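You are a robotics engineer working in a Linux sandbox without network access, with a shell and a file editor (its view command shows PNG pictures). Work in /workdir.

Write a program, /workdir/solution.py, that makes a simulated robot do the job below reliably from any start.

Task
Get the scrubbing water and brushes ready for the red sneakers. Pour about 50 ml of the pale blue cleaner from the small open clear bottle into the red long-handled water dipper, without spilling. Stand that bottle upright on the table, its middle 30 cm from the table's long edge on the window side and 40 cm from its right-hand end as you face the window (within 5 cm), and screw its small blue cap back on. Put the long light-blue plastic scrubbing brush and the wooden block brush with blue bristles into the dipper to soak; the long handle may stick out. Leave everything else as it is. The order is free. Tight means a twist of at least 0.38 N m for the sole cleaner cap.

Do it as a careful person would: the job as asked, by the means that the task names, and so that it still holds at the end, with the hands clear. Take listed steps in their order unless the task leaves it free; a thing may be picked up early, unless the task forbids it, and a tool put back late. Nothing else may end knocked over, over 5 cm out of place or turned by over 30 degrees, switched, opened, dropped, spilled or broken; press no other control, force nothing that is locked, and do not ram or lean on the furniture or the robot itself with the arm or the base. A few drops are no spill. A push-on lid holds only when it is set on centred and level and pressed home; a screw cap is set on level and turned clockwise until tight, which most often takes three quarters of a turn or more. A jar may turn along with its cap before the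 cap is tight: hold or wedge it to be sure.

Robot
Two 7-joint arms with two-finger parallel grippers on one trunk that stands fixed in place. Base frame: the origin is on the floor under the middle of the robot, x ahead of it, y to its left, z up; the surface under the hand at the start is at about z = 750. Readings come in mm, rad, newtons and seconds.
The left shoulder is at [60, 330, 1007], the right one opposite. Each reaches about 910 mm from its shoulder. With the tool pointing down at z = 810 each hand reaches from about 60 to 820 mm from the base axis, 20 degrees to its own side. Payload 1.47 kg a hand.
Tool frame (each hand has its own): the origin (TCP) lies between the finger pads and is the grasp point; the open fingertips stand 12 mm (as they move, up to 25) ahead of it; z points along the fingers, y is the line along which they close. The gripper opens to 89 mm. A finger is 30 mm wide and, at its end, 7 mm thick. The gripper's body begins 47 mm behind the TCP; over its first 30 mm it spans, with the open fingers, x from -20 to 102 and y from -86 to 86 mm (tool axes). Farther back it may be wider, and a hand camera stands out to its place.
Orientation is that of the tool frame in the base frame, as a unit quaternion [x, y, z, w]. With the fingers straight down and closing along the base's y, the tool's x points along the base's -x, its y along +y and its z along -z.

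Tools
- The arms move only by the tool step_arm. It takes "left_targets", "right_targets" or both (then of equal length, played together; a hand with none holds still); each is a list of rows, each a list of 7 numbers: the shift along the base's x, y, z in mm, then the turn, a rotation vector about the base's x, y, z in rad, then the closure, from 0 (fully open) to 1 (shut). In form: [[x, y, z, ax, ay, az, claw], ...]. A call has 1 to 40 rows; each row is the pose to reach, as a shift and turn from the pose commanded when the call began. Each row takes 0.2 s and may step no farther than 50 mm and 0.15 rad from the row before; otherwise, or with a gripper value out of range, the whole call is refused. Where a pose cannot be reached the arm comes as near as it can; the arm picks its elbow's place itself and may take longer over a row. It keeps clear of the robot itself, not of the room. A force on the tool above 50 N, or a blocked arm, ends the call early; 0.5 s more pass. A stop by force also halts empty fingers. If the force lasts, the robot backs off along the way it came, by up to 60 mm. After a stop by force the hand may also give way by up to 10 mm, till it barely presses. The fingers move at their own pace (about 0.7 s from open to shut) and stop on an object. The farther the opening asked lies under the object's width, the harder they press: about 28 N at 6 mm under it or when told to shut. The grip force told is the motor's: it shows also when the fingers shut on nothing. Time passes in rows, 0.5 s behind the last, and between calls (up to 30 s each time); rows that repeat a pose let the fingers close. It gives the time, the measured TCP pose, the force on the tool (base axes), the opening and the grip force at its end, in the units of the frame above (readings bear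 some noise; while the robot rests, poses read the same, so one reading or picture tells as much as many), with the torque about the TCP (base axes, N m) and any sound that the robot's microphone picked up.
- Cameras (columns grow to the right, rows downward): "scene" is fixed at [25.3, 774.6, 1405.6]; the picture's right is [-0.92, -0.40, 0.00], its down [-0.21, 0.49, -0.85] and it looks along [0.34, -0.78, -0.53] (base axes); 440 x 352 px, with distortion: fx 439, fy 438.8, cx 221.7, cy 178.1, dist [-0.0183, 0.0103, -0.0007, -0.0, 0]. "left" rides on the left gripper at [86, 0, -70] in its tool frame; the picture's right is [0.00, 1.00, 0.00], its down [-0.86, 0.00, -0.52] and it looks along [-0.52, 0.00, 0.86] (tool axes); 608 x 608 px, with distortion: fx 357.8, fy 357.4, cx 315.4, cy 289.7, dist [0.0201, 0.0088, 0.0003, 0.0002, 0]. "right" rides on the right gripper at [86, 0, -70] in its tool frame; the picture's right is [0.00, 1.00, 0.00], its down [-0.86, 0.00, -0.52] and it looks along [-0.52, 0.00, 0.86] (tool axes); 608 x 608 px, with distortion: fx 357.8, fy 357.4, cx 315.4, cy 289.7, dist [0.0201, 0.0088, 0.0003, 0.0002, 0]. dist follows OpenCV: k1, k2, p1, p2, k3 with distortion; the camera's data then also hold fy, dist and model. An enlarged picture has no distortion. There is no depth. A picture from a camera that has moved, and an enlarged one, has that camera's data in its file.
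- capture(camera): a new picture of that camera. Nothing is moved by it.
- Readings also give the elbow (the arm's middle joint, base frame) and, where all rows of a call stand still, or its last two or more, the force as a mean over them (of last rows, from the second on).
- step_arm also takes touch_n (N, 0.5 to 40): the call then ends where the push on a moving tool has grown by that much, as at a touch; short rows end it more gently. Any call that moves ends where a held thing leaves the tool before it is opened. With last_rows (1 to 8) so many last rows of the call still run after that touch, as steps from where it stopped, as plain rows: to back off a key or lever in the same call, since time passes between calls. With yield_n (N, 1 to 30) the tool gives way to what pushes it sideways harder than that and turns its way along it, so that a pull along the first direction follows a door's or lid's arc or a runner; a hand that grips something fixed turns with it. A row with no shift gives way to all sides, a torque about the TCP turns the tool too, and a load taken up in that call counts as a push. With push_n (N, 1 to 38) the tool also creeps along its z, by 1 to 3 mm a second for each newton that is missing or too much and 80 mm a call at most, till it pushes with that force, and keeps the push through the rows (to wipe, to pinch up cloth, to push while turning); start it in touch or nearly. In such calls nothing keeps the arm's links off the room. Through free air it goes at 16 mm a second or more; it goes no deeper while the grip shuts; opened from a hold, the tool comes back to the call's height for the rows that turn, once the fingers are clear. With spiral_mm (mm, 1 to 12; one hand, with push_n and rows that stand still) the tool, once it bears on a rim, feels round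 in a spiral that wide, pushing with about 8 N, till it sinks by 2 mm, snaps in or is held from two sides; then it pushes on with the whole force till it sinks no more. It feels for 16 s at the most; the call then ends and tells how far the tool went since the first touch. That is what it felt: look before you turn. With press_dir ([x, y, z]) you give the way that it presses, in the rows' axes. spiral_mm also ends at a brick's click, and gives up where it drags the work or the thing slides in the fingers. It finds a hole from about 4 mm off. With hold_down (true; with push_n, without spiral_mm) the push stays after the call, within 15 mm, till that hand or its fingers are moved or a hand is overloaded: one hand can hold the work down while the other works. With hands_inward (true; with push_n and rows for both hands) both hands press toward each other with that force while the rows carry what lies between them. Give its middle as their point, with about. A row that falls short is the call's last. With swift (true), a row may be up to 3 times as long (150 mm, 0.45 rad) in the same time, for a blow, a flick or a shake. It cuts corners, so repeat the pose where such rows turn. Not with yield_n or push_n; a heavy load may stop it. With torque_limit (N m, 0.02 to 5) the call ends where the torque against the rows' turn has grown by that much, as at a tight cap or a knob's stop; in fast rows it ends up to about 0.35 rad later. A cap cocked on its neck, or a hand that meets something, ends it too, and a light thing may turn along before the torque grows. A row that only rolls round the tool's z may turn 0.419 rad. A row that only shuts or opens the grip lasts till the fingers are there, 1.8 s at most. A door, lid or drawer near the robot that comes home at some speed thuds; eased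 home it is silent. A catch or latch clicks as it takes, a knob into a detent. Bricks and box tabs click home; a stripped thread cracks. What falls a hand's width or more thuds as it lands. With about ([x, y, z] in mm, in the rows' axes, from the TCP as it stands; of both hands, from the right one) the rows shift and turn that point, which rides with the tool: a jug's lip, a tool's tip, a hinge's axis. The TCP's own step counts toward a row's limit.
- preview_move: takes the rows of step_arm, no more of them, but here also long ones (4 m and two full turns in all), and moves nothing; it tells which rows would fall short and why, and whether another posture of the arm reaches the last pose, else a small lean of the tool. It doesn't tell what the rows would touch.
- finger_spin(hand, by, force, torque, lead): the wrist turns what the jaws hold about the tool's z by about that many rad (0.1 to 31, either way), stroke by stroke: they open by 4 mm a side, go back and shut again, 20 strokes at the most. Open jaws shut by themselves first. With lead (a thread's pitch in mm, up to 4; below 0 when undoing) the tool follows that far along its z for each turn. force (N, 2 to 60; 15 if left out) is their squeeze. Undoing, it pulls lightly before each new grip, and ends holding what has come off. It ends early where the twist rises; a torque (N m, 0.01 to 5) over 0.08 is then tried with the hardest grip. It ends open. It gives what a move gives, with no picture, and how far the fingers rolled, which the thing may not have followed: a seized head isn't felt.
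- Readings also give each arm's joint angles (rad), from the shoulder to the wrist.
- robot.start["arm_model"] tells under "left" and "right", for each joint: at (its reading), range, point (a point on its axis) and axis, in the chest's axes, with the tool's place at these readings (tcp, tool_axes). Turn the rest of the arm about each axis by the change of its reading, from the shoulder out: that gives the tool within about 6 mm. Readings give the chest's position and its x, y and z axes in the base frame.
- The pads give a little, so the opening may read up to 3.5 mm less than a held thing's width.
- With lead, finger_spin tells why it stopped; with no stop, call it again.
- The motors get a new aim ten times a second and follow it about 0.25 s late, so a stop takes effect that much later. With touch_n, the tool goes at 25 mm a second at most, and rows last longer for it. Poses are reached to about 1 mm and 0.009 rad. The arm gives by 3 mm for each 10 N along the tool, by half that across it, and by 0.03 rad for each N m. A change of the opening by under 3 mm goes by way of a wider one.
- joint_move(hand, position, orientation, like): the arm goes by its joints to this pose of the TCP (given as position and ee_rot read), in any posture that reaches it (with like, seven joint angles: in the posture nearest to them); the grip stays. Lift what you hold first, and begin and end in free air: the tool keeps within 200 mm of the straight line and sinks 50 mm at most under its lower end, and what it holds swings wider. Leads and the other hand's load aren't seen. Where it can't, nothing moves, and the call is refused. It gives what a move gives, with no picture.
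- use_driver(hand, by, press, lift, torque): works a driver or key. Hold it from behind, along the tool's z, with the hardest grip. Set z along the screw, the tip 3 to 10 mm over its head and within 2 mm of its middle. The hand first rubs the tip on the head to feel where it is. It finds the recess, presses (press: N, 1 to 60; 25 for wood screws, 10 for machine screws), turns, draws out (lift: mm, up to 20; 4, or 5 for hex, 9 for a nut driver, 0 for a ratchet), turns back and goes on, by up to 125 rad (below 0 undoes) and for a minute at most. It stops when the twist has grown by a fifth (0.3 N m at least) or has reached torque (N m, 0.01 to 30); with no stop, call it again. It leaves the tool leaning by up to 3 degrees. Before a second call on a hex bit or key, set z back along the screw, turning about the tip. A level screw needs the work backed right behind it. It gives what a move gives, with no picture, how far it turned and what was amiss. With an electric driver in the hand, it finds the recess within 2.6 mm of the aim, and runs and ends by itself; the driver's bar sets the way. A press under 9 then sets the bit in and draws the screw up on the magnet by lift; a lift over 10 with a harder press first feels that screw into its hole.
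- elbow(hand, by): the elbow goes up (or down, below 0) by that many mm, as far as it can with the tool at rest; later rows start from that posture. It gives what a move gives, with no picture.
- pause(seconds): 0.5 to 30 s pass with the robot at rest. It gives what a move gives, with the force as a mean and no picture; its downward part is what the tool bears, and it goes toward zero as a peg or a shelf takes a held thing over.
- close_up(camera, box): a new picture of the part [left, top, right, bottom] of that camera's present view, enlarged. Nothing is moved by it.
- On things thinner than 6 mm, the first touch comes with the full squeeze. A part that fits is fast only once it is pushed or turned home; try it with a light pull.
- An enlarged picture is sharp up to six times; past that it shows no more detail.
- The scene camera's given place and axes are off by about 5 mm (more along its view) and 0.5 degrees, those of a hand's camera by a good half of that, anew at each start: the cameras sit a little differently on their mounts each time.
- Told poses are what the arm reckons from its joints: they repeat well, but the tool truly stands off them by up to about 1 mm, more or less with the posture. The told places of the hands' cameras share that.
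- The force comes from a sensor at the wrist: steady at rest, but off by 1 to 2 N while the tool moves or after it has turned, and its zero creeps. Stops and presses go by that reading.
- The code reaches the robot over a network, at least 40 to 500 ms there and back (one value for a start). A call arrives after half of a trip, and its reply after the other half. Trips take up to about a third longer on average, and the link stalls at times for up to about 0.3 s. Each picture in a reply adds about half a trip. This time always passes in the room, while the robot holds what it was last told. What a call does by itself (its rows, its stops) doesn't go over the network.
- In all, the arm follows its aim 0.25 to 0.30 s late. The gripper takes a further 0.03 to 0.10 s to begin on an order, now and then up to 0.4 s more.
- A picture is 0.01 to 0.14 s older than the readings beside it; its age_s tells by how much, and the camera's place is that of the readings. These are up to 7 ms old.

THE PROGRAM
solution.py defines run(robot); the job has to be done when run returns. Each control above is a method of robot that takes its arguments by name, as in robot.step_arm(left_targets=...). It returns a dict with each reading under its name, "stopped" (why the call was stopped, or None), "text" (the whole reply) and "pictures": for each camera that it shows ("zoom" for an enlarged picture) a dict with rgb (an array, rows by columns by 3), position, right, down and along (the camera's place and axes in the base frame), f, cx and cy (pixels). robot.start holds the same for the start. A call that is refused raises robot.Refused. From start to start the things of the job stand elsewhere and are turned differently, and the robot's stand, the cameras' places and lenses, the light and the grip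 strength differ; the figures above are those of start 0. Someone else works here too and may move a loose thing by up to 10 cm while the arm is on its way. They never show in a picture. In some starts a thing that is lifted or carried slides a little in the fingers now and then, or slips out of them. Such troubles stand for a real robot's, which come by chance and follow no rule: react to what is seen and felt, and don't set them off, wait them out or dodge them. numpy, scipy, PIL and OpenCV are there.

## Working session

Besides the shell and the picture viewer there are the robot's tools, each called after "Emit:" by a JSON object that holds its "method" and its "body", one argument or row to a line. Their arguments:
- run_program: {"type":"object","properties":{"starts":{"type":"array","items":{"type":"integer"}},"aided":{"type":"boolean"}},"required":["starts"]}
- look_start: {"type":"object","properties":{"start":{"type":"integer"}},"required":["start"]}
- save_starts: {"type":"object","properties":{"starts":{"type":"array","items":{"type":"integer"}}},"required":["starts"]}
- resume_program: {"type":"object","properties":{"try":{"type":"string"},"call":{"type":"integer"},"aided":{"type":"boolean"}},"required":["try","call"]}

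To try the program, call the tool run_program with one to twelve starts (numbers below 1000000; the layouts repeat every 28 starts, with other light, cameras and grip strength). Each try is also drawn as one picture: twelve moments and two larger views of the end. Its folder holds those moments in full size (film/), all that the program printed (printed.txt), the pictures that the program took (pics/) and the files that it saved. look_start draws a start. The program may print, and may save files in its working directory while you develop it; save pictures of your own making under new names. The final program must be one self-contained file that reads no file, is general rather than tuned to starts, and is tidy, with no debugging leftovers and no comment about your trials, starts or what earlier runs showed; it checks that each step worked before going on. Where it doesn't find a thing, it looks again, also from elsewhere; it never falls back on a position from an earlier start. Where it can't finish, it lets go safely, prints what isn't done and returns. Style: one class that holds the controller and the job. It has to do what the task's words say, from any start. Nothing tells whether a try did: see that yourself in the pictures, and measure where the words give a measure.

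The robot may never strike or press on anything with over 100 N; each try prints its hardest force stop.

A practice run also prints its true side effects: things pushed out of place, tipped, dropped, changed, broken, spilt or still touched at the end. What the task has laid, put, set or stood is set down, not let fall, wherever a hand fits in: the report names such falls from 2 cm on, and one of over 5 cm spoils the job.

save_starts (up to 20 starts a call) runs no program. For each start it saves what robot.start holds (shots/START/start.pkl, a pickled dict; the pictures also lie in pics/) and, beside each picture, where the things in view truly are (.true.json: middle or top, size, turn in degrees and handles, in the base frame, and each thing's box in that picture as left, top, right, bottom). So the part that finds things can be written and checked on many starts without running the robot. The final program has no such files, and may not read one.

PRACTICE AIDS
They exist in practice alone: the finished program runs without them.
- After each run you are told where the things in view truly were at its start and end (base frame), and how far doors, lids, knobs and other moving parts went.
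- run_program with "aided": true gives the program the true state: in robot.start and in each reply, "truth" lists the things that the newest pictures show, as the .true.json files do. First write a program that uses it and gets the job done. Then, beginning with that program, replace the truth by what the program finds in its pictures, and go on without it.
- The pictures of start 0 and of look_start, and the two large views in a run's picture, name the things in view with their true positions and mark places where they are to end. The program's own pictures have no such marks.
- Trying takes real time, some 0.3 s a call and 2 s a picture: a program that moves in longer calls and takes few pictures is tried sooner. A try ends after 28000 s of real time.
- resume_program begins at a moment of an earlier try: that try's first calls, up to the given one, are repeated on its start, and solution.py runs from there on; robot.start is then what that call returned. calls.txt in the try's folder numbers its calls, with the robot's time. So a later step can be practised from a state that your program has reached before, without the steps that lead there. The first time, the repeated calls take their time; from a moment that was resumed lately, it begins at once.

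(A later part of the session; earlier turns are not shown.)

```bash
cd /workdir/dev && cat src/c_vision.py
```

```text
# ---------------------------------------------------------------- pictures

def prepare(raw):
    """Adds to a picture its camera matrices and its colours with the cast taken out."""
    picture = dict(raw)
    picture["position"] = np.array(raw["position"], float)
    picture["axes"] = np.array([raw["right"], raw["down"], raw["along"]], float)
    picture["matrix"] = np.array([[raw["f"], 0, raw["cx"]], [0, raw.get("fy", raw["f"]), raw["cy"]], [0, 0, 1]], float)
    picture["dist"] = np.array(raw.get("dist", np.zeros(5)), float)
    rgb = cv2.GaussianBlur(np.asarray(raw["rgb"], np.float32), (0, 0), 0.8) + 1
    high, low = rgb.max(2), rgb.min(2)
    grey = rgb[(low > 0.75 * high) & (high > 30) & (high < 200)]
    if len(grey) > 1000:
        rgb /= np.median(grey / grey.mean(1, keepdims=True), axis=0)
    picture["colour"] = rgb
    picture["hsv"] = cv2.split(cv2.cvtColor(rgb, cv2.COLOR_RGB2HSV))
    return picture


def project(picture, points):
    """The pixels at which base-frame points show."""
    local = (points - picture["position"]) @ picture["axes"].T
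    x, y = np.moveaxis(local[..., :2] / np.maximum(local[..., 2:], 1.0), -1, 0)
    k1, k2, p1, p2, k3 = picture["dist"]
    r2 = np.minimum(x * x + y * y, 2.5)
    radial = 1 + r2 * (k1 + r2 * (k2 + r2 * k3))
    bent = np.stack([x * radial + 2 * p1 * x * y + p2 * (r2 + 2 * x * x),
                     y * radial + 2 * p2 * x * y + p1 * (r2 + 2 * y * y)], -1)
    return bent * np.diag(picture["matrix"])[:2] + picture["matrix"][:2, 2]


def on_plane(picture, pixels, height):
    """Where the pixels' rays meet the level plane at that height above the table."""
    flat = cv2.undistortPoints(np.asarray(pixels, float).reshape(-1, 1, 2), picture["matrix"], picture["dist"])[:, 0]
    rays = np.column_stack([flat, np.ones(len(flat))]) @ picture["axes"]
    reach = (TABLE + height - picture["position"][2]) / np.minimum(rays[:, 2], -1e-3)
    return picture["position"] + rays * reach[:, None]


def sample(image, pixels):
    """The image's values at the pixels; NaN outside it."""
    return ndimage.map_coordinates(image, [pixels[..., 1], pixels[..., 0]], output=float, order=1, cval=np.nan)


def pixels_per_mm(picture, point):
    return picture["f"] / max((point - picture["position"]) @ picture["axes"][2], 30.0)


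def coloured(picture, hue, saturation, darkest):
    """The mask of pixels within a range of hue and one of saturation."""
    h, s, v = picture["hsv"]
    return ((h - hue[0]) % 360 <= hue[1] - hue[0]) & (s >= saturation[0]) & (s <= saturation[1]) & (v >= darkest)


def paleness(picture):
    return np.log(picture["colour"][..., 2] + 15)


def blueness(picture):
    return np.log((picture["colour"][..., 2] + 15) / (picture["colour"][..., 0] + 15))


def blue_excess(picture):
    return np.maximum(picture["colour"][..., 2] - picture["colour"][..., 0], 0) / 100


def red_excess(picture):
    return np.maximum(picture["colour"][..., 0] - picture["colour"][..., 1], 0) / 150


def patches(picture, mask, height, closing):
    """The outlines of the mask's patches, the largest first, as points on a level plane."""
    kernel = cv2.getStructuringElement(cv2.MORPH_ELLIPSE, (closing, closing))
    mask = cv2.morphologyEx(mask.astype(np.uint8), cv2.MORPH_OPEN, np.ones((2, 2), np.uint8))
    mask = cv2.morphologyEx(mask, cv2.MORPH_CLOSE, kernel)
    contours = sorted(cv2.findContours(mask, cv2.RETR_EXTERNAL, cv2.CHAIN_APPROX_NONE)[0], key=cv2.contourArea)
    return [on_plane(picture, c[:, 0], height) for c in contours[::-1] if cv2.contourArea(c) > 60]


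def bounding_box(points):
    """The middle, length, width and azimuth of the smallest rectangle round level points."""
    middle, (a, b), angle = cv2.minAreaRect(points[:, :2].astype(np.float32))
    return on_table(middle), max(a, b), min(a, b), angle if a >= b else angle + 90


def outline(picture, points):
    """Which of a body's points make its outline in the picture, and the outward directions there."""
    pixels = project(picture, points)
    offset = pixels - pixels.mean(0)
    spread, axes = np.linalg.eigh(np.cov(offset.T))
    even = offset @ axes / np.sqrt(spread) @ axes.T
    sector = ((np.arctan2(even[:, 1], even[:, 0]) / (2 * np.pi) + 0.5) * 72).astype(int) % 72
    order = np.lexsort((np.hypot(*even.T), sector))
    chosen = order[np.append(np.diff(sector[order]) > 0, True)]
    tangent = np.roll(pixels[chosen], -1, 0) - np.roll(pixels[chosen], 1, 0)
    return chosen, tangent[:, ::-1] * [1, -1] / (np.linalg.norm(tangent, axis=1, keepdims=True) + 1e-9)


def edge_steps(picture, image, points, outward, gap):
    """By how much the image falls across an outline, squashed to between -1 and 1."""
    pixels = project(picture, points)
    step = sample(image, pixels - outward * gap) - sample(image, pixels + outward * gap)
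    return np.tanh(np.nan_to_num(step) / 0.4)


def fit_outline(picture, image, surface, place, guess):
    """Adjusts the values with which place(values, surface) puts a body's outline on the image's edges.

    Gives the values and the share of the outline along which an edge shows.
    """
    values = np.array(guess, float)
    for gap, stride in ((4.0, 3.0), (1.5, 1.0)):
        chosen, outward = outline(picture, place(values, surface))
        values = optimize.minimize(
            lambda trial: -edge_steps(picture, image, place(trial, surface[chosen]), outward, gap).mean(),
            values, method="Nelder-Mead",
            options={"initial_simplex": np.vstack([values, values + stride * np.eye(len(values))]),
                     "xatol": 0.03, "fatol": 1e-4}).x
    steps = edge_steps(picture, image, place(values, surface[chosen]), outward, 2.0)
    return values, float((steps > 0.25).mean())


def fit_standing(picture, image, profile, guess, span):
    """The foot of a round thing that stands within span of the guess, and how well its outline shows."""
    surface = turned_surface(profile)
    steps = np.linspace(-span, span, 21)
    feet = on_table(guess) + np.array([(x, y, 0) for x in steps for y in steps])
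    chosen, outward = outline(picture, surface + on_table(guess))
    gap = max(2.0, span / 10 * pixels_per_mm(picture, on_table(guess)))
    best = feet[edge_steps(picture, image, feet[:, None] + surface[chosen], outward, gap).mean(1).argmax()]
    xy, share = fit_outline(picture, image, surface, lambda xy, points: points + on_table(xy), best[:2])
    return {"at": on_table(xy), "share": share}


def best_of(finds, least):
    return max((find for find in finds if find["share"] >= least), key=lambda find: find["share"], default=None)


def share_inside(picture, mask, points):
    """The share of the points that show inside the mask."""
    return float(np.mean(sample(mask.astype(np.float32), project(picture, points)) > 0.5))


def ring(middle, radius):
    return middle + radius * np.array([heading(azimuth) for azimuth in range(0, 360, 5)])


def see_cap(picture):
    mask = coloured(picture, (195, 220), (0.45, 1), 60)
    finds = []
    for patch in patches(picture, mask, 10, 3):
        middle, length, width, _ = bounding_box(patch)
        if width > 20 and length < 55:
            find = fit_standing(picture, blue_excess(picture), CAP, middle, 10)
            if share_inside(picture, mask, ring(find["at"] + UP * CAP[-1][1], 11)) > 0.7:
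                finds.append(find)
    return best_of(finds, 0.75)


def see_bottle(picture):
    mask = coloured(picture, (198, 230), (0.12, 0.8), 60)
    finds = []
    for patch in patches(picture, mask, 40, 5)[:8]:
        middle, length, width, _ = bounding_box(patch)
        if 12 < width < 70 and 25 < length < 260:
            find = fit_standing(picture, paleness(picture), BOTTLE, middle, 35)
            if share_inside(picture, mask, ring(find["at"] + UP * 25, 12)) > 0.25:
                finds.append(find)
    return best_of(finds, 0.6)


def see_dipper(picture):
    mask = coloured(picture, (-12, 10), (0.75, 1), 60)
    finds = []
    for patch in patches(picture, mask, BOWL[-1][1], 7)[:3]:
        middle, length, width, azimuth = bounding_box(patch)
        if width > 80 and 140 < length < 450:
            for shift in (-1, 1):
                guess = middle + heading(azimuth) * shift * max(length / 2 - BOWL[-1][0], 0)
                finds.append(fit_standing(picture, red_excess(picture), BOWL, guess, 50))
    return best_of(finds, 0.55)


def see_long_brush(picture):
    """The long brush's middle, and the azimuth from its handle to its head."""
    mask = coloured(picture, (198, 235), (0.12, 0.7), 70)
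    closing = int(7 * picture["f"] / (picture["position"][2] - TABLE)) | 1
    for patch in patches(picture, mask, 14, closing):
        middle, length, width, azimuth = bounding_box(patch)
        if 205 < length < 275 and 22 < width < 75:
            along, across = (patch - middle) @ heading(azimuth), (patch - middle) @ heading(azimuth + 90)
            if np.ptp(across[along > 65]) < np.ptp(across[along < -65]):
                along = -along
            tail, neck = (patch[abs(along - station) < 20].mean(0) for station in (-70, 10))
            azimuth = azimuth_of(neck - tail)
            along = (patch - neck) @ heading(azimuth)
            return {"at": on_table(neck + heading(azimuth) * (along.min() + along.max()) / 2), "azimuth": azimuth}
    return None


def see_block_brush(picture):
    """The middle and azimuth of the wooden block that is dotted with blue bristles."""
    closing = int(9 * picture["f"] / (picture["position"][2] - TABLE)) | 1
    finds = []
    for patch in patches(picture, coloured(picture, (12, 40), (0.3, 0.9), 35), 14, closing):
        middle, length, width, azimuth = bounding_box(patch)
        if 92 < length < 135 and 15 < width < 52:
            top = np.array([middle + heading(azimuth) * along + heading(azimuth + 90) * across + UP * 20
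                            for along in range(-40, 41) for across in range(-12, 13)])
            wood, tufts = np.percentile(np.nan_to_num(sample(blueness(picture), project(picture, top))), [15, 95])
            if wood < -0.2 and tufts > -0.2:
                finds.append({"at": middle, "azimuth": azimuth, "share": 1 - (abs(length - 112) + abs(width - 35)) / 50})
    return best_of(finds, 0.3)


SEE = {"bottle": see_bottle, "cap": see_cap, "dipper": see_dipper,
       "long brush": see_long_brush, "block brush": see_block_brush}


def see_level(picture, foot):
    """The height of the liquid in the standing bottle, from the bright disc of its surface."""
    heights = np.arange(8.0, BOTTLE[1][1], 0.25)
    discs = np.array([ring(foot + UP * height, BOTTLE[0][0] - BOTTLE_WALL) for height in heights])
    pixels = project(picture, discs)
    tangent = np.roll(pixels, 1, 1) - np.roll(pixels, -1, 1)
    outward = tangent[..., ::-1] * [1, -1] / np.linalg.norm(tangent, axis=-1, keepdims=True)
    steps = edge_steps(picture, 3 * paleness(picture) + blue_excess(picture), discs, outward, 2.0)
    inside = sample(blueness(picture), pixels - 3 * outward)
    score = np.where(inside > 0.08, steps, 0).mean(1)
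    return float(heights[score.argmax()]) if score.max() > 0.2 else None


def slid(pose, height, slide):
    """A thing's foot and axes after a slide: a shift along its own axes and swings about its x and y."""
    foot, axes = pose
    swung = axes @ Rotation.from_rotvec(np.radians([slide[3], slide[4], 0])).as_matrix()
    return foot + axes @ (slide[:3] + UP * height / 2) - swung[:, 2] * height / 2, swung


def see_slide(picture, name, pose, guess):
    """How far the held bottle or cap shows off a pose, and how well its outline shows."""
    profile, image = (BOTTLE, paleness(picture)) if name == "bottle" else (CAP, blue_excess(picture))
    surface = turned_surface(profile)

    def place(slide, points):
        foot, axes = slid(pose, profile[-1][1], slide)
        return foot + points @ axes.T

    fits = [fit_outline(picture, image, surface, place, guess)]
    if fits[0][1] < 0.85:
        chosen, outward = outline(picture, place(guess, surface))
        steps = range(-12, 13, 3)
        trials = [guess + [x, 0, z, 0, swing] for x, z, swing in itertools.product(steps, steps, steps)]
        trials.sort(key=lambda trial: -edge_steps(picture, image, place(trial, surface[chosen]), outward, 7).mean())
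        fits += [fit_outline(picture, image, surface, place, trial) for trial in trials[:2]]
    return max(fits, key=lambda fit: fit[1])


def bare_table(picture):
    """An image that is 1 on the plain grey table top, NaN on the hand's own parts and 0 elsewhere."""
    _, saturation, value = picture["hsv"]
    own = np.zeros(value.shape, np.uint8)
    own[int(0.88 * len(own)):] = 1
    for sphere in picture["hand"]:
        if (sphere[:3] - picture["position"]) @ picture["axes"][2] > 30:
            radius = (sphere[3] + 6) * pixels_per_mm(picture, sphere[:3])
            cv2.circle(own, project(picture, sphere[:3]).astype(int), int(radius), 1, -1)
    shade = np.log(cv2.GaussianBlur(value, (0, 0), 1.0) + 10)
    smooth = cv2.morphologyEx(shade, cv2.MORPH_GRADIENT, np.ones((5, 5), np.uint8)) < 0.16
    plain = smooth & (cv2.blur(saturation, (5, 5)) < 0.25) & (own == 0)
    plain &= value > 0.55 * np.median(value[plain])
    plain = cv2.morphologyEx(plain.astype(np.uint8), cv2.MORPH_OPEN, np.ones((9, 9), np.uint8))
    _, labels, stats, _ = cv2.connectedComponentsWithStats(plain, connectivity=4)
    bare = np.zeros(value.shape, np.float32)
    typical = np.median(value[plain > 0])
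    for label in 1 + np.flatnonzero(stats[1:, cv2.CC_STAT_AREA] > 4000):
        region = labels == label
        if region.sum() > 20000 or (np.median(value[region]) < 1.2 * typical and np.median(saturation[region]) < 0.13):
            bare[region] = 1
    return np.where(own > 0, np.nan, cv2.dilate(bare, np.ones((5, 5), np.uint8)))


def see_table_corner(pictures):
    """The table's far right corner and the azimuth across the table; None unless both edges show."""
    top = np.stack(np.meshgrid(np.arange(200.0, 1300, 4), np.arange(-1000.0, 500, 4), [TABLE], indexing="ij"), -1)[:, :, 0]
    views = np.array([sample(picture["bare"], project(picture, top)) for picture in pictures])
    bare = (views > 0.5).any(0)
    beyond = (views < 0.5).any(0) & ~bare

    def edge(azimuth, axis, step):
        """How many border points lie on the best line across the azimuth, and how far out it is."""
        out = top[bare & np.roll(beyond, -step, axis)] @ heading(azimuth)
        near = abs(out[:, None] - out) < 5
        best = near[near.sum(1).argmax()] if len(out) else []
        return np.sum(best), (out[best].mean() if len(out) else 0.0), azimuth

    count, far, azimuth = max(edge(azimuth, 0, 1) for azimuth in np.arange(-20, 20.1, 0.5))
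    end_count, end, _ = edge(azimuth - 90, 1, -1)
    if min(count, end_count) < 40:
        return None
    return on_table(heading(azimuth) * far + heading(azimuth - 90) * end), azimuth


def carve_clutter(pictures):
    """The cells of the grid where something may be, since no picture sees the table through them."""
    views = np.array([sample(picture["bare"], project(picture, GRID)) for picture in pictures])
    closed = ~(views > 0.5).any(0)
    standing = np.cumprod(closed, axis=2).astype(bool)
    jutting = ndimage.binary_opening(closed & ((views < 0.5).sum(0) >= 3), np.ones((2, 2, 2)))
    borders = cv2.findContours((~closed[:, :, 0]).astype(np.uint8), cv2.RETR_EXTERNAL, cv2.CHAIN_APPROX_SIMPLE)[0]
    table = np.zeros(GRID.shape[:2], np.uint8)
    cv2.fillConvexPoly(table, cv2.convexHull(max(borders, key=cv2.contourArea)), 1)
    return (standing | jutting) & ndimage.binary_erosion(table, iterations=3)[..., None]
```

```bash
cd /workdir/dev && cat src/d_job.py | head -330
```

```text
# ---------------------------------------------------------------- the robot and its job

class Job:
    """Controls both arms and does the job. A step that goes amiss raises RuntimeError and is tried anew."""

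    def __init__(self, robot):
        self.robot = robot
        self.state = robot.start
        self.arms = {hand: read_arm(robot.start, hand) for hand in LOOKOUTS}
        self.closure = {hand: 0.0 for hand in LOOKOUTS}
        self.load = {hand: None for hand in LOOKOUTS}
        self.things = {}
        self.clutter = np.zeros(GRID.shape[:3], bool)
        self.goal = None
        self.full_volume = None

    # ------------------------------------------------------------ moving

    def pose(self, hand):
        return np.array(self.state[f"{hand}_position"], float), Rotation.from_quat(self.state[f"{hand}_ee_rot"]).as_matrix()

    def nearer_hand(self, point):
        return min(self.arms, key=lambda hand: apart(self.arms[hand]["links"][0], point))

    @staticmethod
    def other(hand):
        return "left" if hand == "right" else "right"

    def rows(self, hand, poses):
        position, axes = self.pose(hand)
        return [[*map(float, p - position), *map(float, Rotation.from_matrix(a @ axes.T).as_rotvec()), self.closure[hand]]
                for p, a in poses]

    def step(self, hand, rows, **options):
        """Runs rows and tells whether a touch or twist that was asked for ended them."""
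        self.state = self.robot.step_arm(**{f"{hand}_targets": rows}, **options)
        stopped, load = self.state["stopped"], self.load[hand]
        if load and self.state[f"{hand}_width"] < load["width"] / 2:
            self.load[hand] = None
            self.things.pop(load["name"], None)
            raise RuntimeError(f"the {load['name']} slipped out of the {hand} hand")
        if stopped and "asked" not in stopped:
            raise RuntimeError(stopped)
        return bool(stopped)

    def move(self, hand, *poses, stride=45.0, turn=7.5, **options):
        """Goes straight from pose to pose, by at most that stride and turn in a row; tells of a touch."""
        way, start = [], self.pose(hand)
        for end in poses:
            count = int(max(np.linalg.norm(end[0] - start[0]) / stride, angle_between(start[1], end[1]) / turn)) + 1
            way += zip(*between(start, end, np.arange(1, count + 1) / count))
            start = end
        while way:
            part = list(itertools.takewhile(lambda pose: angle_between(self.pose(hand)[1], pose[1]) < 170, way[:40]))
            way = way[len(part):]
            if self.step(hand, self.rows(hand, part), **options):
                return True
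            position, axes = self.pose(hand)
            if np.linalg.norm(position - part[-1][0]) > 8 or angle_between(axes, part[-1][1]) > 4:
                raise RuntimeError(f"the {hand} hand fell short of its aim")
        return False

    def grip(self, hand, opening):
        self.closure[hand] = float(1 - opening / FULL_OPENING)
        self.step(hand, self.rows(hand, [self.pose(hand)]))

    def take(self, hand, name, widths, pose):
        """Shuts the fingers on a thing that has that foot and those axes, and notes how it sits in the hand."""
        self.grip(hand, 0)
        width = self.state[f"{hand}_width"]
        if not widths[0] < width < widths[1]:
            self.grip(hand, min(max(width, widths[1]) + 12, FULL_OPENING))
            raise RuntimeError(f"the grip on the {name} is {width:.0f} mm wide")
        position, axes = self.pose(hand)
        seat = axes.T @ (pose[0] - position), axes.T @ pose[1]
        self.load[hand] = {"name": name, "width": width, "from": (position, axes), "first seat": seat, "seat": seat}

    def let_go(self, hand, opening):
        self.load[hand] = None
        self.grip(hand, opening)

    def held_pose(self, hand, seat="seat"):
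        """The foot and axes of what the hand holds."""
        (position, axes), (foot, thing_axes) = self.pose(hand), self.load[hand][seat]
        return position + axes @ foot, axes @ thing_axes

    @staticmethod
    def tool_for(seat, foot, axes):
        """The tool pose that gives a thing which sits so in the hand that foot and those axes."""
        tool = axes @ seat[1].T
        return foot - tool @ seat[0], tool

    def set_down(self, hand, pose):
        """Lowers the load to a pose at which it should stand, until it is felt to."""
        self.move(hand, raised(pose, 10), stride=30)
        for _ in range(3):
            touched = self.move(hand, raised(pose, -12), stride=2.5, touch_n=3)
            if not touched or self.pose(hand)[0][2] < pose[0][2] + 3:
                break
        if not touched:
            raise RuntimeError(f"the {self.load[hand]['name']} met nothing to stand on")

    def rise(self, hand):
        if self.pose(hand)[0][2] < TABLE + HIGH - 25:
            self.move(hand, at_height(self.pose(hand), HIGH))

    def room(self, without):
        """How far each cell of the grid is from the clutter and from the job's things but one."""
        solid = self.clutter.copy()
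        for name, thing in self.things.items():
            if name != without:
                solid |= footprint(name, thing, 0) & (GRID[..., 2] < TABLE + SIZE[name][2])
        return (ndimage.distance_transform_edt(~np.pad(solid, ((0, 0), (0, 0), (0, 9)))) - 0.3) * CELL

    def in_reach(self, hand, poses):
        return "every row is in reach" in self.robot.preview_move(**{f"{hand}_targets": self.rows(hand, poses)})["text"]

    def choose(self, hand, options, route, opening, without=None):
        """Picks from options, which map to their costs, the one whose route(*option) suits the arm best.

        The hand ends at that route's first pose: straight if it holds something, else by its joints.
        """
        arm, keys, loaded = self.arms[hand], list(options), self.load[hand] is not None
        routes = [[self.pose(hand)] * loaded + route(*key) for key in keys]
        present = np.array([self.state[f"{hand}_joint angles"]])
        seeds = [present if loaded else seed_postures(arm, poses[0][0]) for poses in routes]
        costs, postures = rate_routes(arm, routes, seeds, opening, self.room(without))
        costs += list(options.values())
        for index in np.argsort(costs)[:8]:
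            poses = routes[index]
            if not loaded:
                self.rise(hand)
                try:
                    self.state = self.robot.joint_move(hand=hand, position=poses[0][0].tolist(), like=postures[index].tolist(),
                                                       orientation=Rotation.from_matrix(poses[0][1]).as_quat().tolist())
                except self.robot.Refused:
                    continue
                if self.state["stopped"]:
                    raise RuntimeError(self.state["stopped"])
            if len(poses) == 1 or self.in_reach(hand, poses[1:]):
                if loaded:
                    self.move(hand, poses[1], stride=30, turn=6)
                return keys[index]
        raise RuntimeError(f"the {hand} arm finds no way to its work")

    def go_to(self, hand, place, azimuth, pitch=59):
        """Brings the hand high over a place, its camera looking down."""
        def route(swing):
            return [(on_table(place) + UP * 400, frame(azimuth + swing, pitch))]

        position, axes = self.pose(hand)
        if np.linalg.norm(position - route(0)[0][0]) > 10 or angle_between(axes, route(0)[0][1]) > 25:
            self.choose(hand, {(0,): 0, (-20,): 5, (20,): 5}, route, FULL_OPENING)

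    def rest(self, hand):
        self.go_to(hand, *LOOKOUTS[hand][-1])

    # ------------------------------------------------------------ looking

    def look(self, hand):
        return self.with_hand(hand, self.robot.capture(camera=hand)["pictures"][hand])

    def with_hand(self, hand, raw):
        """The hand's picture, prepared, along with where the hand's own parts are."""
        position, axes = self.pose(hand)
        spheres = hand_spheres(self.state[f"{hand}_width"])
        spheres[:, :3] = position + spheres[:, :3] @ axes.T
        return {**prepare(raw), "hand": spheres}

    def survey(self, wanted, pictures=()):
        """Finds the things, the clutter and the bottle's place, from more lookouts while any is missing."""
        pictures, sightings = list(pictures), {name: [] for name in SEE}
        for lookouts in (LOOKOUTS, SPARE_LOOKOUTS):
            for hand, places in lookouts.items():
                for place, azimuth in places:
                    self.go_to(hand, place, azimuth)
                    pictures.append(self.look(hand))
                    for name, see in SEE.items():
                        thing = see(pictures[-1])
                        if thing:
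                            sightings[name].append((apart(thing["at"], place) - 400 * thing.get("share", 1), thing))
                self.rest(hand)
            for picture in pictures:
                picture["bare"] = bare_table(picture)
            corner = see_table_corner(pictures) if self.goal is None else None
            if corner:
                self.goal = corner[0] - heading(corner[1]) * FROM_WINDOW_EDGE + heading(corner[1] + 90) * FROM_RIGHT_END
            if self.goal is not None and all(sightings[name] for name in wanted):
                break
        self.things = {name: min(seen, key=lambda sighting: sighting[0])[1] for name, seen in sightings.items() if seen}
        self.clutter = carve_clutter(pictures)
        for name, thing in self.things.items():
            self.clutter &= ~footprint(name, thing, 18)

    def where(self, name):
        if name not in self.things:
            raise RuntimeError(f"the {name} is not to be seen")
        return self.things[name]

    def still_there(self, name, picture):
        """Notes where the picture shows a thing, and tells whether that is where it was thought to be."""
        before, now = self.where(name), SEE[name](picture)
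        if now is None:
            raise RuntimeError(f"the {name} is not where it was")
        if name == "block brush":
            now["azimuth"] = before["azimuth"] + (now["azimuth"] - before["azimuth"] + 90) % 180 - 90
        self.things[name] = now
        swing = (now.get("azimuth", 0) - before.get("azimuth", 0) + 180) % 360 - 180
        return apart(before["at"], now["at"]) < 20 and abs(swing) < 20

    def approach(self, hand, name, options, route, opening, eyes=None):
        """Follows the best route to its third pose, looking at the thing on the way; plans anew if it has moved.

        Gives the option taken and the last picture.
        """
        for _ in range(4):
            option = self.choose(hand, options, route, opening, without=name)
            self.closure[hand] = float(1 - opening / FULL_OPENING)
            for stop in (1, 2):
                self.move(hand, route(*option)[stop])
                picture = self.look(eyes or hand)
                if not self.still_there(name, picture):
                    break
            else:
                return option, picture
        raise RuntimeError(f"the {name} does not stay in one place")

    def watch(self, hand, name):
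        """Takes a picture of a thing from above and from the hand's own side, out of the other arm's way."""
        azimuth = -70 if hand == "left" else 70
        self.go_to(hand, self.where(name)["at"] - heading(azimuth) * 210, azimuth, pitch=50)
        return self.look(hand)

    def check_seat(self, hand):
        """Looks at the held bottle or cap and notes how it has slid since it was first looked at."""
        load = self.load[hand]
        slide, share = see_slide(self.look(hand), load["name"], self.held_pose(hand, "first seat"),
                                 load.get("slide", np.zeros(5)))
        if share < 0.45:
            raise RuntimeError(f"the {load['name']} does not sit well in the fingers")
        load["slide"] = slide
        change = (slide - load.setdefault("first slide", slide)) * [1, 0, 1, 0, 1]
        load["seat"] = slid(load["first seat"], SIZE[load["name"]][2], change * (abs(change).max() > 1))

    # ------------------------------------------------------------ the cleaner

    @staticmethod
    def pouring_pose(dipper, azimuth, tilt):
        """The bottle's foot and axes when it is tilted along an azimuth with its lip over the dipper."""
        axes = turned(UP, azimuth) @ turned([0, 1, 0], tilt)
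        lip = (dipper - heading(azimuth) * np.interp(tilt, [0, 70], [60, 35])
               + UP * np.interp(tilt, [0, 50, 70, 85], [CARRY + BOTTLE[-1][1], 205, 170, 155]))
        return lip - axes @ [BOTTLE[-1][0], 0, BOTTLE[-1][1]], axes

    def side_options(self, hand, place, best):
        """Azimuths for a grip from the side, and their costs: the wrist needs some angle off the arm's own line."""
        outward = azimuth_of(place - self.arms[hand]["links"][0])
        return {(outward + side * swing,): abs(swing - best) / 6 for side in (-1, 1) for swing in range(best - 8, 90, 8)}

    def side_route(self, azimuth):
        """The way from above to a grip on the middle of the standing bottle."""
        grasp = self.where("bottle")["at"] + UP * 50, frame(azimuth, 20)
        near = backed_off(grasp, 100)
        return [at_height(near, HIGH), at_height(near, 160), near, grasp]

    def measure(self, picture):
        level = see_level(picture, self.where("bottle")["at"])
        if level is None:
            raise RuntimeError("the cleaner's level does not show")
        return bottle_volume(level)

    def pour(self, hand, keep):
        """Tilts the held bottle over the dipper until it keeps that many millilitres."""
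        def tilted(azimuth, tilt):
            return self.tool_for(self.load[hand]["seat"], *self.pouring_pose(self.where("dipper")["at"], azimuth, tilt))

        def route(azimuth):
            return [tilted(azimuth, tilt) for tilt in (0, 25, 50, 70, final + 4, 50, 0)]

        final, present = tilt_to_keep(keep), azimuth_of(self.pose(hand)[1][:, 2])
        dry = tilt_to_keep(self.full_volume) - 14
        options = {(present + swing,): abs(swing) / 100 for swing in range(-90, 91, 10)}
        for _ in range(4):
            azimuth, = self.choose(hand, options, route, SIZE["bottle"][1], without="bottle")
            self.check_seat(hand)
            if self.still_there("dipper", self.look(self.other(hand))):
                self.move(hand, *(tilted(azimuth, tilt) for tilt in np.linspace(0, dry, 14)))
                if self.still_there("dipper", self.look(self.other(hand))):
                    break
                self.move(hand, raised(self.pose(hand), 60))
        else:
            raise RuntimeError("the dipper does not stay in one place")
        self.check_seat(hand)
        self.move(hand, *(tilted(azimuth, tilt) for tilt in np.linspace(dry, final - 4, 13)))
        self.check_seat(hand)
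        tilts = [*np.linspace(final - 3, final, 4), *[final] * 18, *np.linspace(final - 3, 0, 15)]
        self.move(hand, *(tilted(azimuth, tilt) for tilt in tilts))

    def stand_bottle(self, hand):
        """Stands the held bottle at its place, lets go, and backs off to where its level can be seen."""
        def standing(azimuth):
            return self.tool_for(self.load[hand]["seat"], self.goal, turned(UP, azimuth))

        def route(azimuth):
            away = backed_off(standing(azimuth), 100)
            return [raised(standing(azimuth), CARRY), standing(azimuth), away, at_height(away, HIGH)]

        azimuth, = self.choose(hand, self.side_options(hand, self.goal, 32), route, BOTTLE_OPENING, without="bottle")
        self.move(hand, raised(standing(azimuth), 40), stride=30)
        self.check_seat(hand)
        self.set_down(hand, standing(azimuth))
        self.things["bottle"] = {"at": on_table(self.held_pose(hand)[0])}
        self.stood_at = self.things["bottle"]["at"]
        self.let_go(hand, BOTTLE_OPENING)
        self.move(hand, self.side_route(azimuth)[2], stride=25)
        return azimuth

    def pour_cleaner(self):
        """Pours the dose and stands the bottle at its place; reads the level there and adds what is missing."""
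        def route(azimuth, swing):
            way = self.side_route(azimuth)
            seat = way[-1][1].T @ (self.where("bottle")["at"] - way[-1][0]), way[-1][1].T @ turned(UP, azimuth)
            pouring = [self.pouring_pose(self.where("dipper")["at"], azimuth + swing, tilt) for tilt in (0, 50, 92)]
            return way + [raised(way[-1], CARRY)] + [self.tool_for(seat, *pose) for pose in pouring]

        if self.goal is None:
            raise RuntimeError("the table's edges are not to be seen")
        hand = self.nearer_hand(self.goal)
        self.still_there("dipper", self.watch(self.other(hand), "dipper"))
```

```bash
cd /workdir/dev && cat src/d_job.py | tail -n +331; cat build.sh dbg.py tr.sh ed.py
```

```text
        options = {(azimuth, swing): cost + abs(swing) / 100 for swing in (-50, -25, 0, 25, 50)
                   for (azimuth,), cost in self.side_options(hand, self.where("bottle")["at"], 32).items()}
        (azimuth, _), picture = self.approach(hand, "bottle", options, route, BOTTLE_OPENING)
        shortfall = 0.0
        for attempt in range(5):
            volume = self.measure(picture)
            self.full_volume = self.full_volume or volume
            missing = DOSE_ML - (self.full_volume - volume)
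            if missing < 5 and apart(self.where("bottle")["at"], self.goal) < 20:
                print(f"Poured about {DOSE_ML - missing:.0f} ml; the bottle stands at its place.")
                return
            grasp = self.side_route(azimuth)[-1]
            self.move(hand, grasp, stride=20)
            self.take(hand, "bottle", (39, 48), (on_table(self.pose(hand)[0]), turned(UP, azimuth)))
            self.check_seat(hand)
            self.move(hand, raised(grasp, CARRY), stride=25)
            if missing >= 5:
                shortfall += min(missing, 10) / 2 if attempt else 0
                self.pour(hand, self.full_volume - DOSE_ML - shortfall)
            azimuth = self.stand_bottle(hand)
            picture = self.look(hand)
            if not self.still_there("bottle", picture):
                raise RuntimeError("the bottle is not where it was stood")
        raise RuntimeError("too little cleaner comes out")

    # ------------------------------------------------------------ the cap

    def pick_cap(self, hand):
        """Picks up the cap, pinching it from two sides first so that it sits on the tool's axis."""
        height = 1.5 + fingertip_lead(SIZE["cap"][1])

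        def route(azimuth, swing):
            first, second = ((self.where("cap")["at"] + UP * height, frame(a, 90)) for a in (azimuth + swing, azimuth))
            return [at_height(first, HIGH), at_height(first, 170), at_height(first, 75), first, second, at_height(second, HIGH)]

        options = {(azimuth, swing): abs(azimuth) / 60 + (0 if swing else 15)
                   for azimuth in range(-150, 151, 15) for swing in (-90, 0, 90)}
        (azimuth, swing), _ = self.approach(hand, "cap", options, route, 52)
        *_, first, second, top = route(azimuth, swing)
        self.move(hand, first, stride=15)
        if swing:
            self.grip(hand, SIZE["cap"][1] - 3)
            self.grip(hand, 46)
            self.move(hand, second, turn=8)
        self.take(hand, "cap", (26, 33), (on_table(self.pose(hand)[0]), turned(UP, azimuth)))
        self.check_seat(hand)
        self.move(hand, top)
        del self.things["cap"]

    def hold_bottle(self, hand):
        """Grips the standing bottle from the side, camera below, leaving room over it for the other hand."""
        def route(azimuth):
            foot = self.where("bottle")["at"]
            foot = self.stood_at if apart(foot, self.stood_at) < 8 else foot
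            grasp = foot + UP * 74 - heading(azimuth) * 8, frame(azimuth, 27, camera_below=True)
            near = backed_off(grasp, 80)
            return [at_height(near, HIGH), at_height(near, 200), near, grasp]

        options = self.side_options(hand, self.where("bottle")["at"], 22)
        (azimuth,), _ = self.approach(hand, "bottle", options, route, BOTTLE_OPENING, eyes=self.other(hand))
        self.move(hand, route(azimuth)[-1], stride=15)
        self.move(hand, route(azimuth)[-1])
        self.take(hand, "bottle", (39, 48), (on_table(self.pose(hand)[0]) + heading(azimuth) * 8, turned(UP, azimuth)))
        return azimuth

    def seat_cap(self, hand, foot, azimuth):
        """Sets the held cap level on the neck, feeling for it if the cap lands on the rim."""
        def seated():
            return self.tool_for(self.load[hand]["seat"], foot + UP * CAP_SEAT, turned(UP, azimuth))

        self.move(hand, at_height(seated(), HIGH), raised(seated(), 40))
        self.check_seat(hand)
        self.move(hand, raised(seated(), 13), stride=15)
        self.move(hand, raised(seated(), -3), stride=1.5, touch_n=3)
        if self.held_pose(hand)[0][2] > TABLE + CAP_SEAT + 3.5:
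            self.step(hand, self.rows(hand, [self.pose(hand)] * 3), push_n=8, spiral_mm=5)
        if self.held_pose(hand)[0][2] > TABLE + CAP_SEAT + 3.5:
            raise RuntimeError("the cap does not go over the neck")

    def screw_cap(self, hand, foot, azimuth):
        """Turns the seated cap clockwise in quarter turns about that azimuth until it is tight."""
        height, total = self.pose(hand)[0][2], 0.0
        for _ in range(12):
            start = self.pose(hand)
            tight = self.move(hand, (start[0], frame(azimuth - 45, 90)), turn=4.5, push_n=4, torque_limit=TIGHT_NM + 0.1)
            total += angle_between(start[1], self.pose(hand)[1])
            if tight:
                print(f"The cap is tight after {total:.0f} degrees.")
                return
            position = np.append(foot[:2], height - total / 90)
            self.let_go(hand, 40)
            self.move(hand, (position, frame(azimuth + 45, 90)), turn=8)
            self.take(hand, "cap", (26, 33), (position, np.eye(3)))
        raise RuntimeError("the cap does not get tight")

    def close_bottle(self):
        hand = self.nearer_hand(self.goal)
        holder = self.other(hand)
        self.pick_cap(hand)
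        self.still_there("bottle", self.watch(hand, "bottle"))
        azimuth = self.hold_bottle(holder)
        foot = on_table(self.held_pose(holder)[0])
        self.seat_cap(hand, foot, azimuth + 45)
        self.screw_cap(hand, foot, azimuth)
        self.let_go(hand, 55)
        self.move(hand, raised(self.pose(hand), 60))
        self.look(hand)
        self.watch(hand, "bottle")
        self.let_go(holder, BOTTLE_OPENING)
        self.move(holder, backed_off(self.pose(holder), 80), stride=20)
        self.look(holder)
        self.rise(holder)
        self.look(hand)

    # ------------------------------------------------------------ the brushes

    def soak_block_brush(self):
        name = "block brush"
        hand = self.nearer_hand(self.where(name)["at"])

        def route(flip, pitch, shift):
            brush = self.where(name)
            axes = frame(brush["azimuth"] + flip, pitch)
            grasp = brush["at"] + heading(brush["azimuth"]) * shift + UP * 18 - axes[:, 2] * 14, axes
            return [at_height(grasp, HIGH), at_height(grasp, 190), at_height(grasp, 110), grasp, raised(grasp, CARRY)]

        def floating(azimuth):
            foot = self.where("dipper")["at"] + heading(azimuth + 90) * 12 + UP * 56
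            return self.tool_for(self.load[hand]["seat"], foot, turned(UP, azimuth))

        options = {(flip, pitch, shift): abs(pitch - 90) / 3 + abs(shift) / 4
                   for flip in (0, 180) for pitch in (75, 90, 105) for shift in (-20, 0, 20)}
        option, _ = self.approach(hand, name, options, route, 56)
        *_, grasp, lifted = route(*option)
        self.move(hand, grasp, stride=15)
        brush = self.things.pop(name)
        self.take(hand, name, (24, 48), (brush["at"], turned(UP, brush["azimuth"] + option[0])))
        self.move(hand, lifted, stride=30)
        outward = azimuth_of(self.where("dipper")["at"] - self.arms[hand]["links"][0])
        azimuth, = self.choose(hand, {(outward + swing,): abs(swing) / 10 for swing in range(-30, 31, 15)},
                               lambda azimuth: [raised(floating(azimuth), CARRY - 56), raised(floating(azimuth), 70)], 44)
        self.look(hand)
        self.move(hand, raised(floating(azimuth), 70), stride=30)
        self.move(hand, floating(azimuth), stride=5, touch_n=3)
        self.let_go(hand, self.load[hand]["width"] + 10)
        self.rise(hand)
        self.look(hand)

    def soak_long_brush(self):
        name = "long brush"
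        hand = self.nearer_hand(self.where(name)["at"])

        def route(pitch, back):
            brush = self.where(name)
            axes = frame(brush["azimuth"], pitch)
            tips = brush["at"] - heading(brush["azimuth"]) * back + UP * (1.5 + 15 * abs(np.cos(np.radians(pitch))))
            grasp = tips - axes[:, 2] * fingertip_lead(22), axes
            return [at_height(grasp, HIGH), at_height(grasp, 210), at_height(grasp, 150), grasp, raised(grasp, CARRY)]

        def dipped(azimuth):
            tip = self.where("dipper")["at"] + heading(azimuth) * 38 + heading(azimuth - 90) * 16 + UP * 12
            return self.tool_for(self.load[hand]["seat"], tip, turned(UP, azimuth) @ turned([0, 1, 0], 46))

        options = {(pitch, back): abs(pitch - 70) / 3 + abs(back - 20) / 4 for pitch in (70, 80, 90) for back in (5, 20, 35)}
        option, _ = self.approach(hand, name, options, route, 46)
        *_, grasp, lifted = route(*option)
        self.move(hand, raised(grasp, 40))
        self.move(hand, grasp, stride=12)
        brush = self.things.pop(name)
        tip = brush["at"] + heading(brush["azimuth"]) * SIZE[name][0] / 2
        self.take(hand, name, (12, 30), (tip, turned(UP, brush["azimuth"])))
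        self.move(hand, lifted, stride=30)
        outward = azimuth_of(self.where("dipper")["at"] - self.arms[hand]["links"][0])
        azimuth, = self.choose(hand, {(outward + swing,): abs(swing) / 10 for swing in range(-30, 31, 15)},
                               lambda azimuth: [raised(dipped(azimuth), CARRY - 20), raised(dipped(azimuth), 40)], 35)
        self.look(hand)
        self.move(hand, raised(dipped(azimuth), 70), stride=25)
        self.move(hand, dipped(azimuth), stride=5, touch_n=3)
        self.let_go(hand, 36)
        self.move(hand, raised(backed_off(self.pose(hand), 80), 90), stride=25)
        self.look(hand)
        self.watch(hand, "dipper")

    def run(self):
        self.survey(SEE, [self.with_hand(hand, self.state["pictures"][hand]) for hand in LOOKOUTS])
        for step in (self.pour_cleaner, self.close_bottle, self.soak_block_brush, self.soak_long_brush):
            step()


def run(robot):
    Job(robot).run()
cd /workdir/dev; cat src/*.py > main.py
if [ "$1" = dbg ]; then cat main.py dbg.py $2 > ../solution.py; fi
if [ "$1" = final ]; then cp main.py ../solution.py; fi


# ---- development only
import json as _json, time as _time, traceback as _tb
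_N={'sole cleaner bottle':'bottle','sole cleaner cap':'cap','red water dipper':'dipper','blue scrubbing brush':'long','blue-bristled block brush':'block'}
_LOG=open('trace.txt','w'); _T={}; _PICS=[]
def _log(*a): _LOG.write(' '.join(str(x) for x in a)+'\n'); _LOG.flush()
def _r(v,n=1): return np.round(np.asarray(v,float),n).tolist()
class _Spy:
    def __init__(s,r): s.r=r; s.start=r.start; s.Refused=r.Refused; s.n=0; s.note(r.start)
    def note(s,o):
        for t in o.get('truth',[]):
            k=_N.get(t['name'],t['name']); p=_T.get(k)
            if 'centre' in t and (k in _N.values() or p) and (not p or np.abs(np.subtract(t['centre'],p['centre'])).max()>(0.5 if k in _N.values() else 3) or t.get('tilt')!=p.get('tilt')): _log('      TRUE',k,t['centre'],'yaw',t.get('yaw'),'tilt',t.get('tilt'),t.get('foot_top_z'))
            _T[k]=t
    def __getattr__(s,name):
        def f(**k):
            import sys
            who=[fr.name for fr in _tb.extract_stack() if fr.name not in('f','g','run','step','<lambda>')][-3:]
            try: o=getattr(s.r,name)(**k)
            except s.r.Refused as e: _log('REFUSED',name,who,e); raise
            s.n+=1
            h=k.get('hand') or k.get('camera') or ('left' if 'left_targets' in k else 'right')
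            extra=[l for l in o['text'].split('\n') if l.strip() and not l.startswith(('left_','right_','chest','t:','left joints','right joints','stopped'))]
            if name in('capture','close_up'):
                _log(s.n,'pic',len(_PICS),h,'/'.join(who)); s.note(o); _PICS.append({k:v for k,v in _T.items() if k in _N.values()})
            elif name=='preview_move': _log(s.n,'preview',o['text'][:200].replace('\n',' '))
            else: _log(s.n,o['t'],'/'.join(who),h[0],o[h+'_position'],'F',o[h+'_ft_force'],'Tz',o[h+'_ft_torque'][2],'w',o[h+'_width'],o[h+'_finger_force'],'q',_r(o[h+'_joint angles']),('STOP '+o['stopped'][:110]) if o['stopped'] else '',str(extra)[:300] if extra else '')
            return o
        return f
def _wrap(name,show,obj=None):
    f=getattr(obj,name) if obj else globals()[name]
    def g(*a,**k):
        t=_time.process_time(); o=f(*a,**k); _log('    ',name,show(o,*a),'(%.1fs)'%(_time.process_time()-t)); return o
    setattr(obj,name,g) if obj else globals().__setitem__(name,g)
def _th(t): return t and {k:_r(v,2 if k=='share' else 1) for k,v in t.items()}
_wrap('see_slide',lambda o,*a:(a[1],_r(o[0]),_r(o[1],2)))
_wrap('see_level',lambda o,*a:o)
_wrap('rate_routes',lambda o,*a:(_r(np.sort(o[0])[:4]),_r(o[1][o[0].argmin()])))
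_wrap('choose',lambda o,*a:_r(o),Job)
_wrap('still_there',lambda o,s,n,*a:(n,o,_th(s.things.get(n))),Job)
_wrap('survey',lambda o,s,*a:({n:_th(t) for n,t in s.things.items()},s.goal is not None and _r(s.goal)),Job)
_run=run
def run(robot):
    try: _run(_Spy(robot))
    except Exception: _log(_tb.format_exc()); print(_tb.format_exc()[-300:])
    _json.dump(_PICS,open('log.json','w'))
# tr.sh run from to
sed 's/, /,/g; s/<module>\///; s/\.0\([],]\)/\1/g; s/stopped in row/row/; s/ hand): the /) /' /workdir/runs/$1/trace.txt | grep -v "preview every\| pic " | awk -v a=$2 -v b=$3 '/^[0-9]/{n=$1} n>=a&&n<=b' | cut -c1-${4:-190}
def sub(f,*pairs):
    s=open('/workdir/dev/src/'+f).read()
    for a,b in zip(pairs[::2],pairs[1::2]):
        assert s.count(a)==1,(s.count(a),a); s=s.replace(a,b)
    open('/workdir/dev/src/'+f,'w').write(s)
def block(f,a,b,new):
    s=open('/workdir/dev/src/'+f).read(); i=s.index(a); j=s.index(b,i+1) if b else len(s)
    open('/workdir/dev/src/'+f,'w').write(s[:i]+new+s[j:])
```

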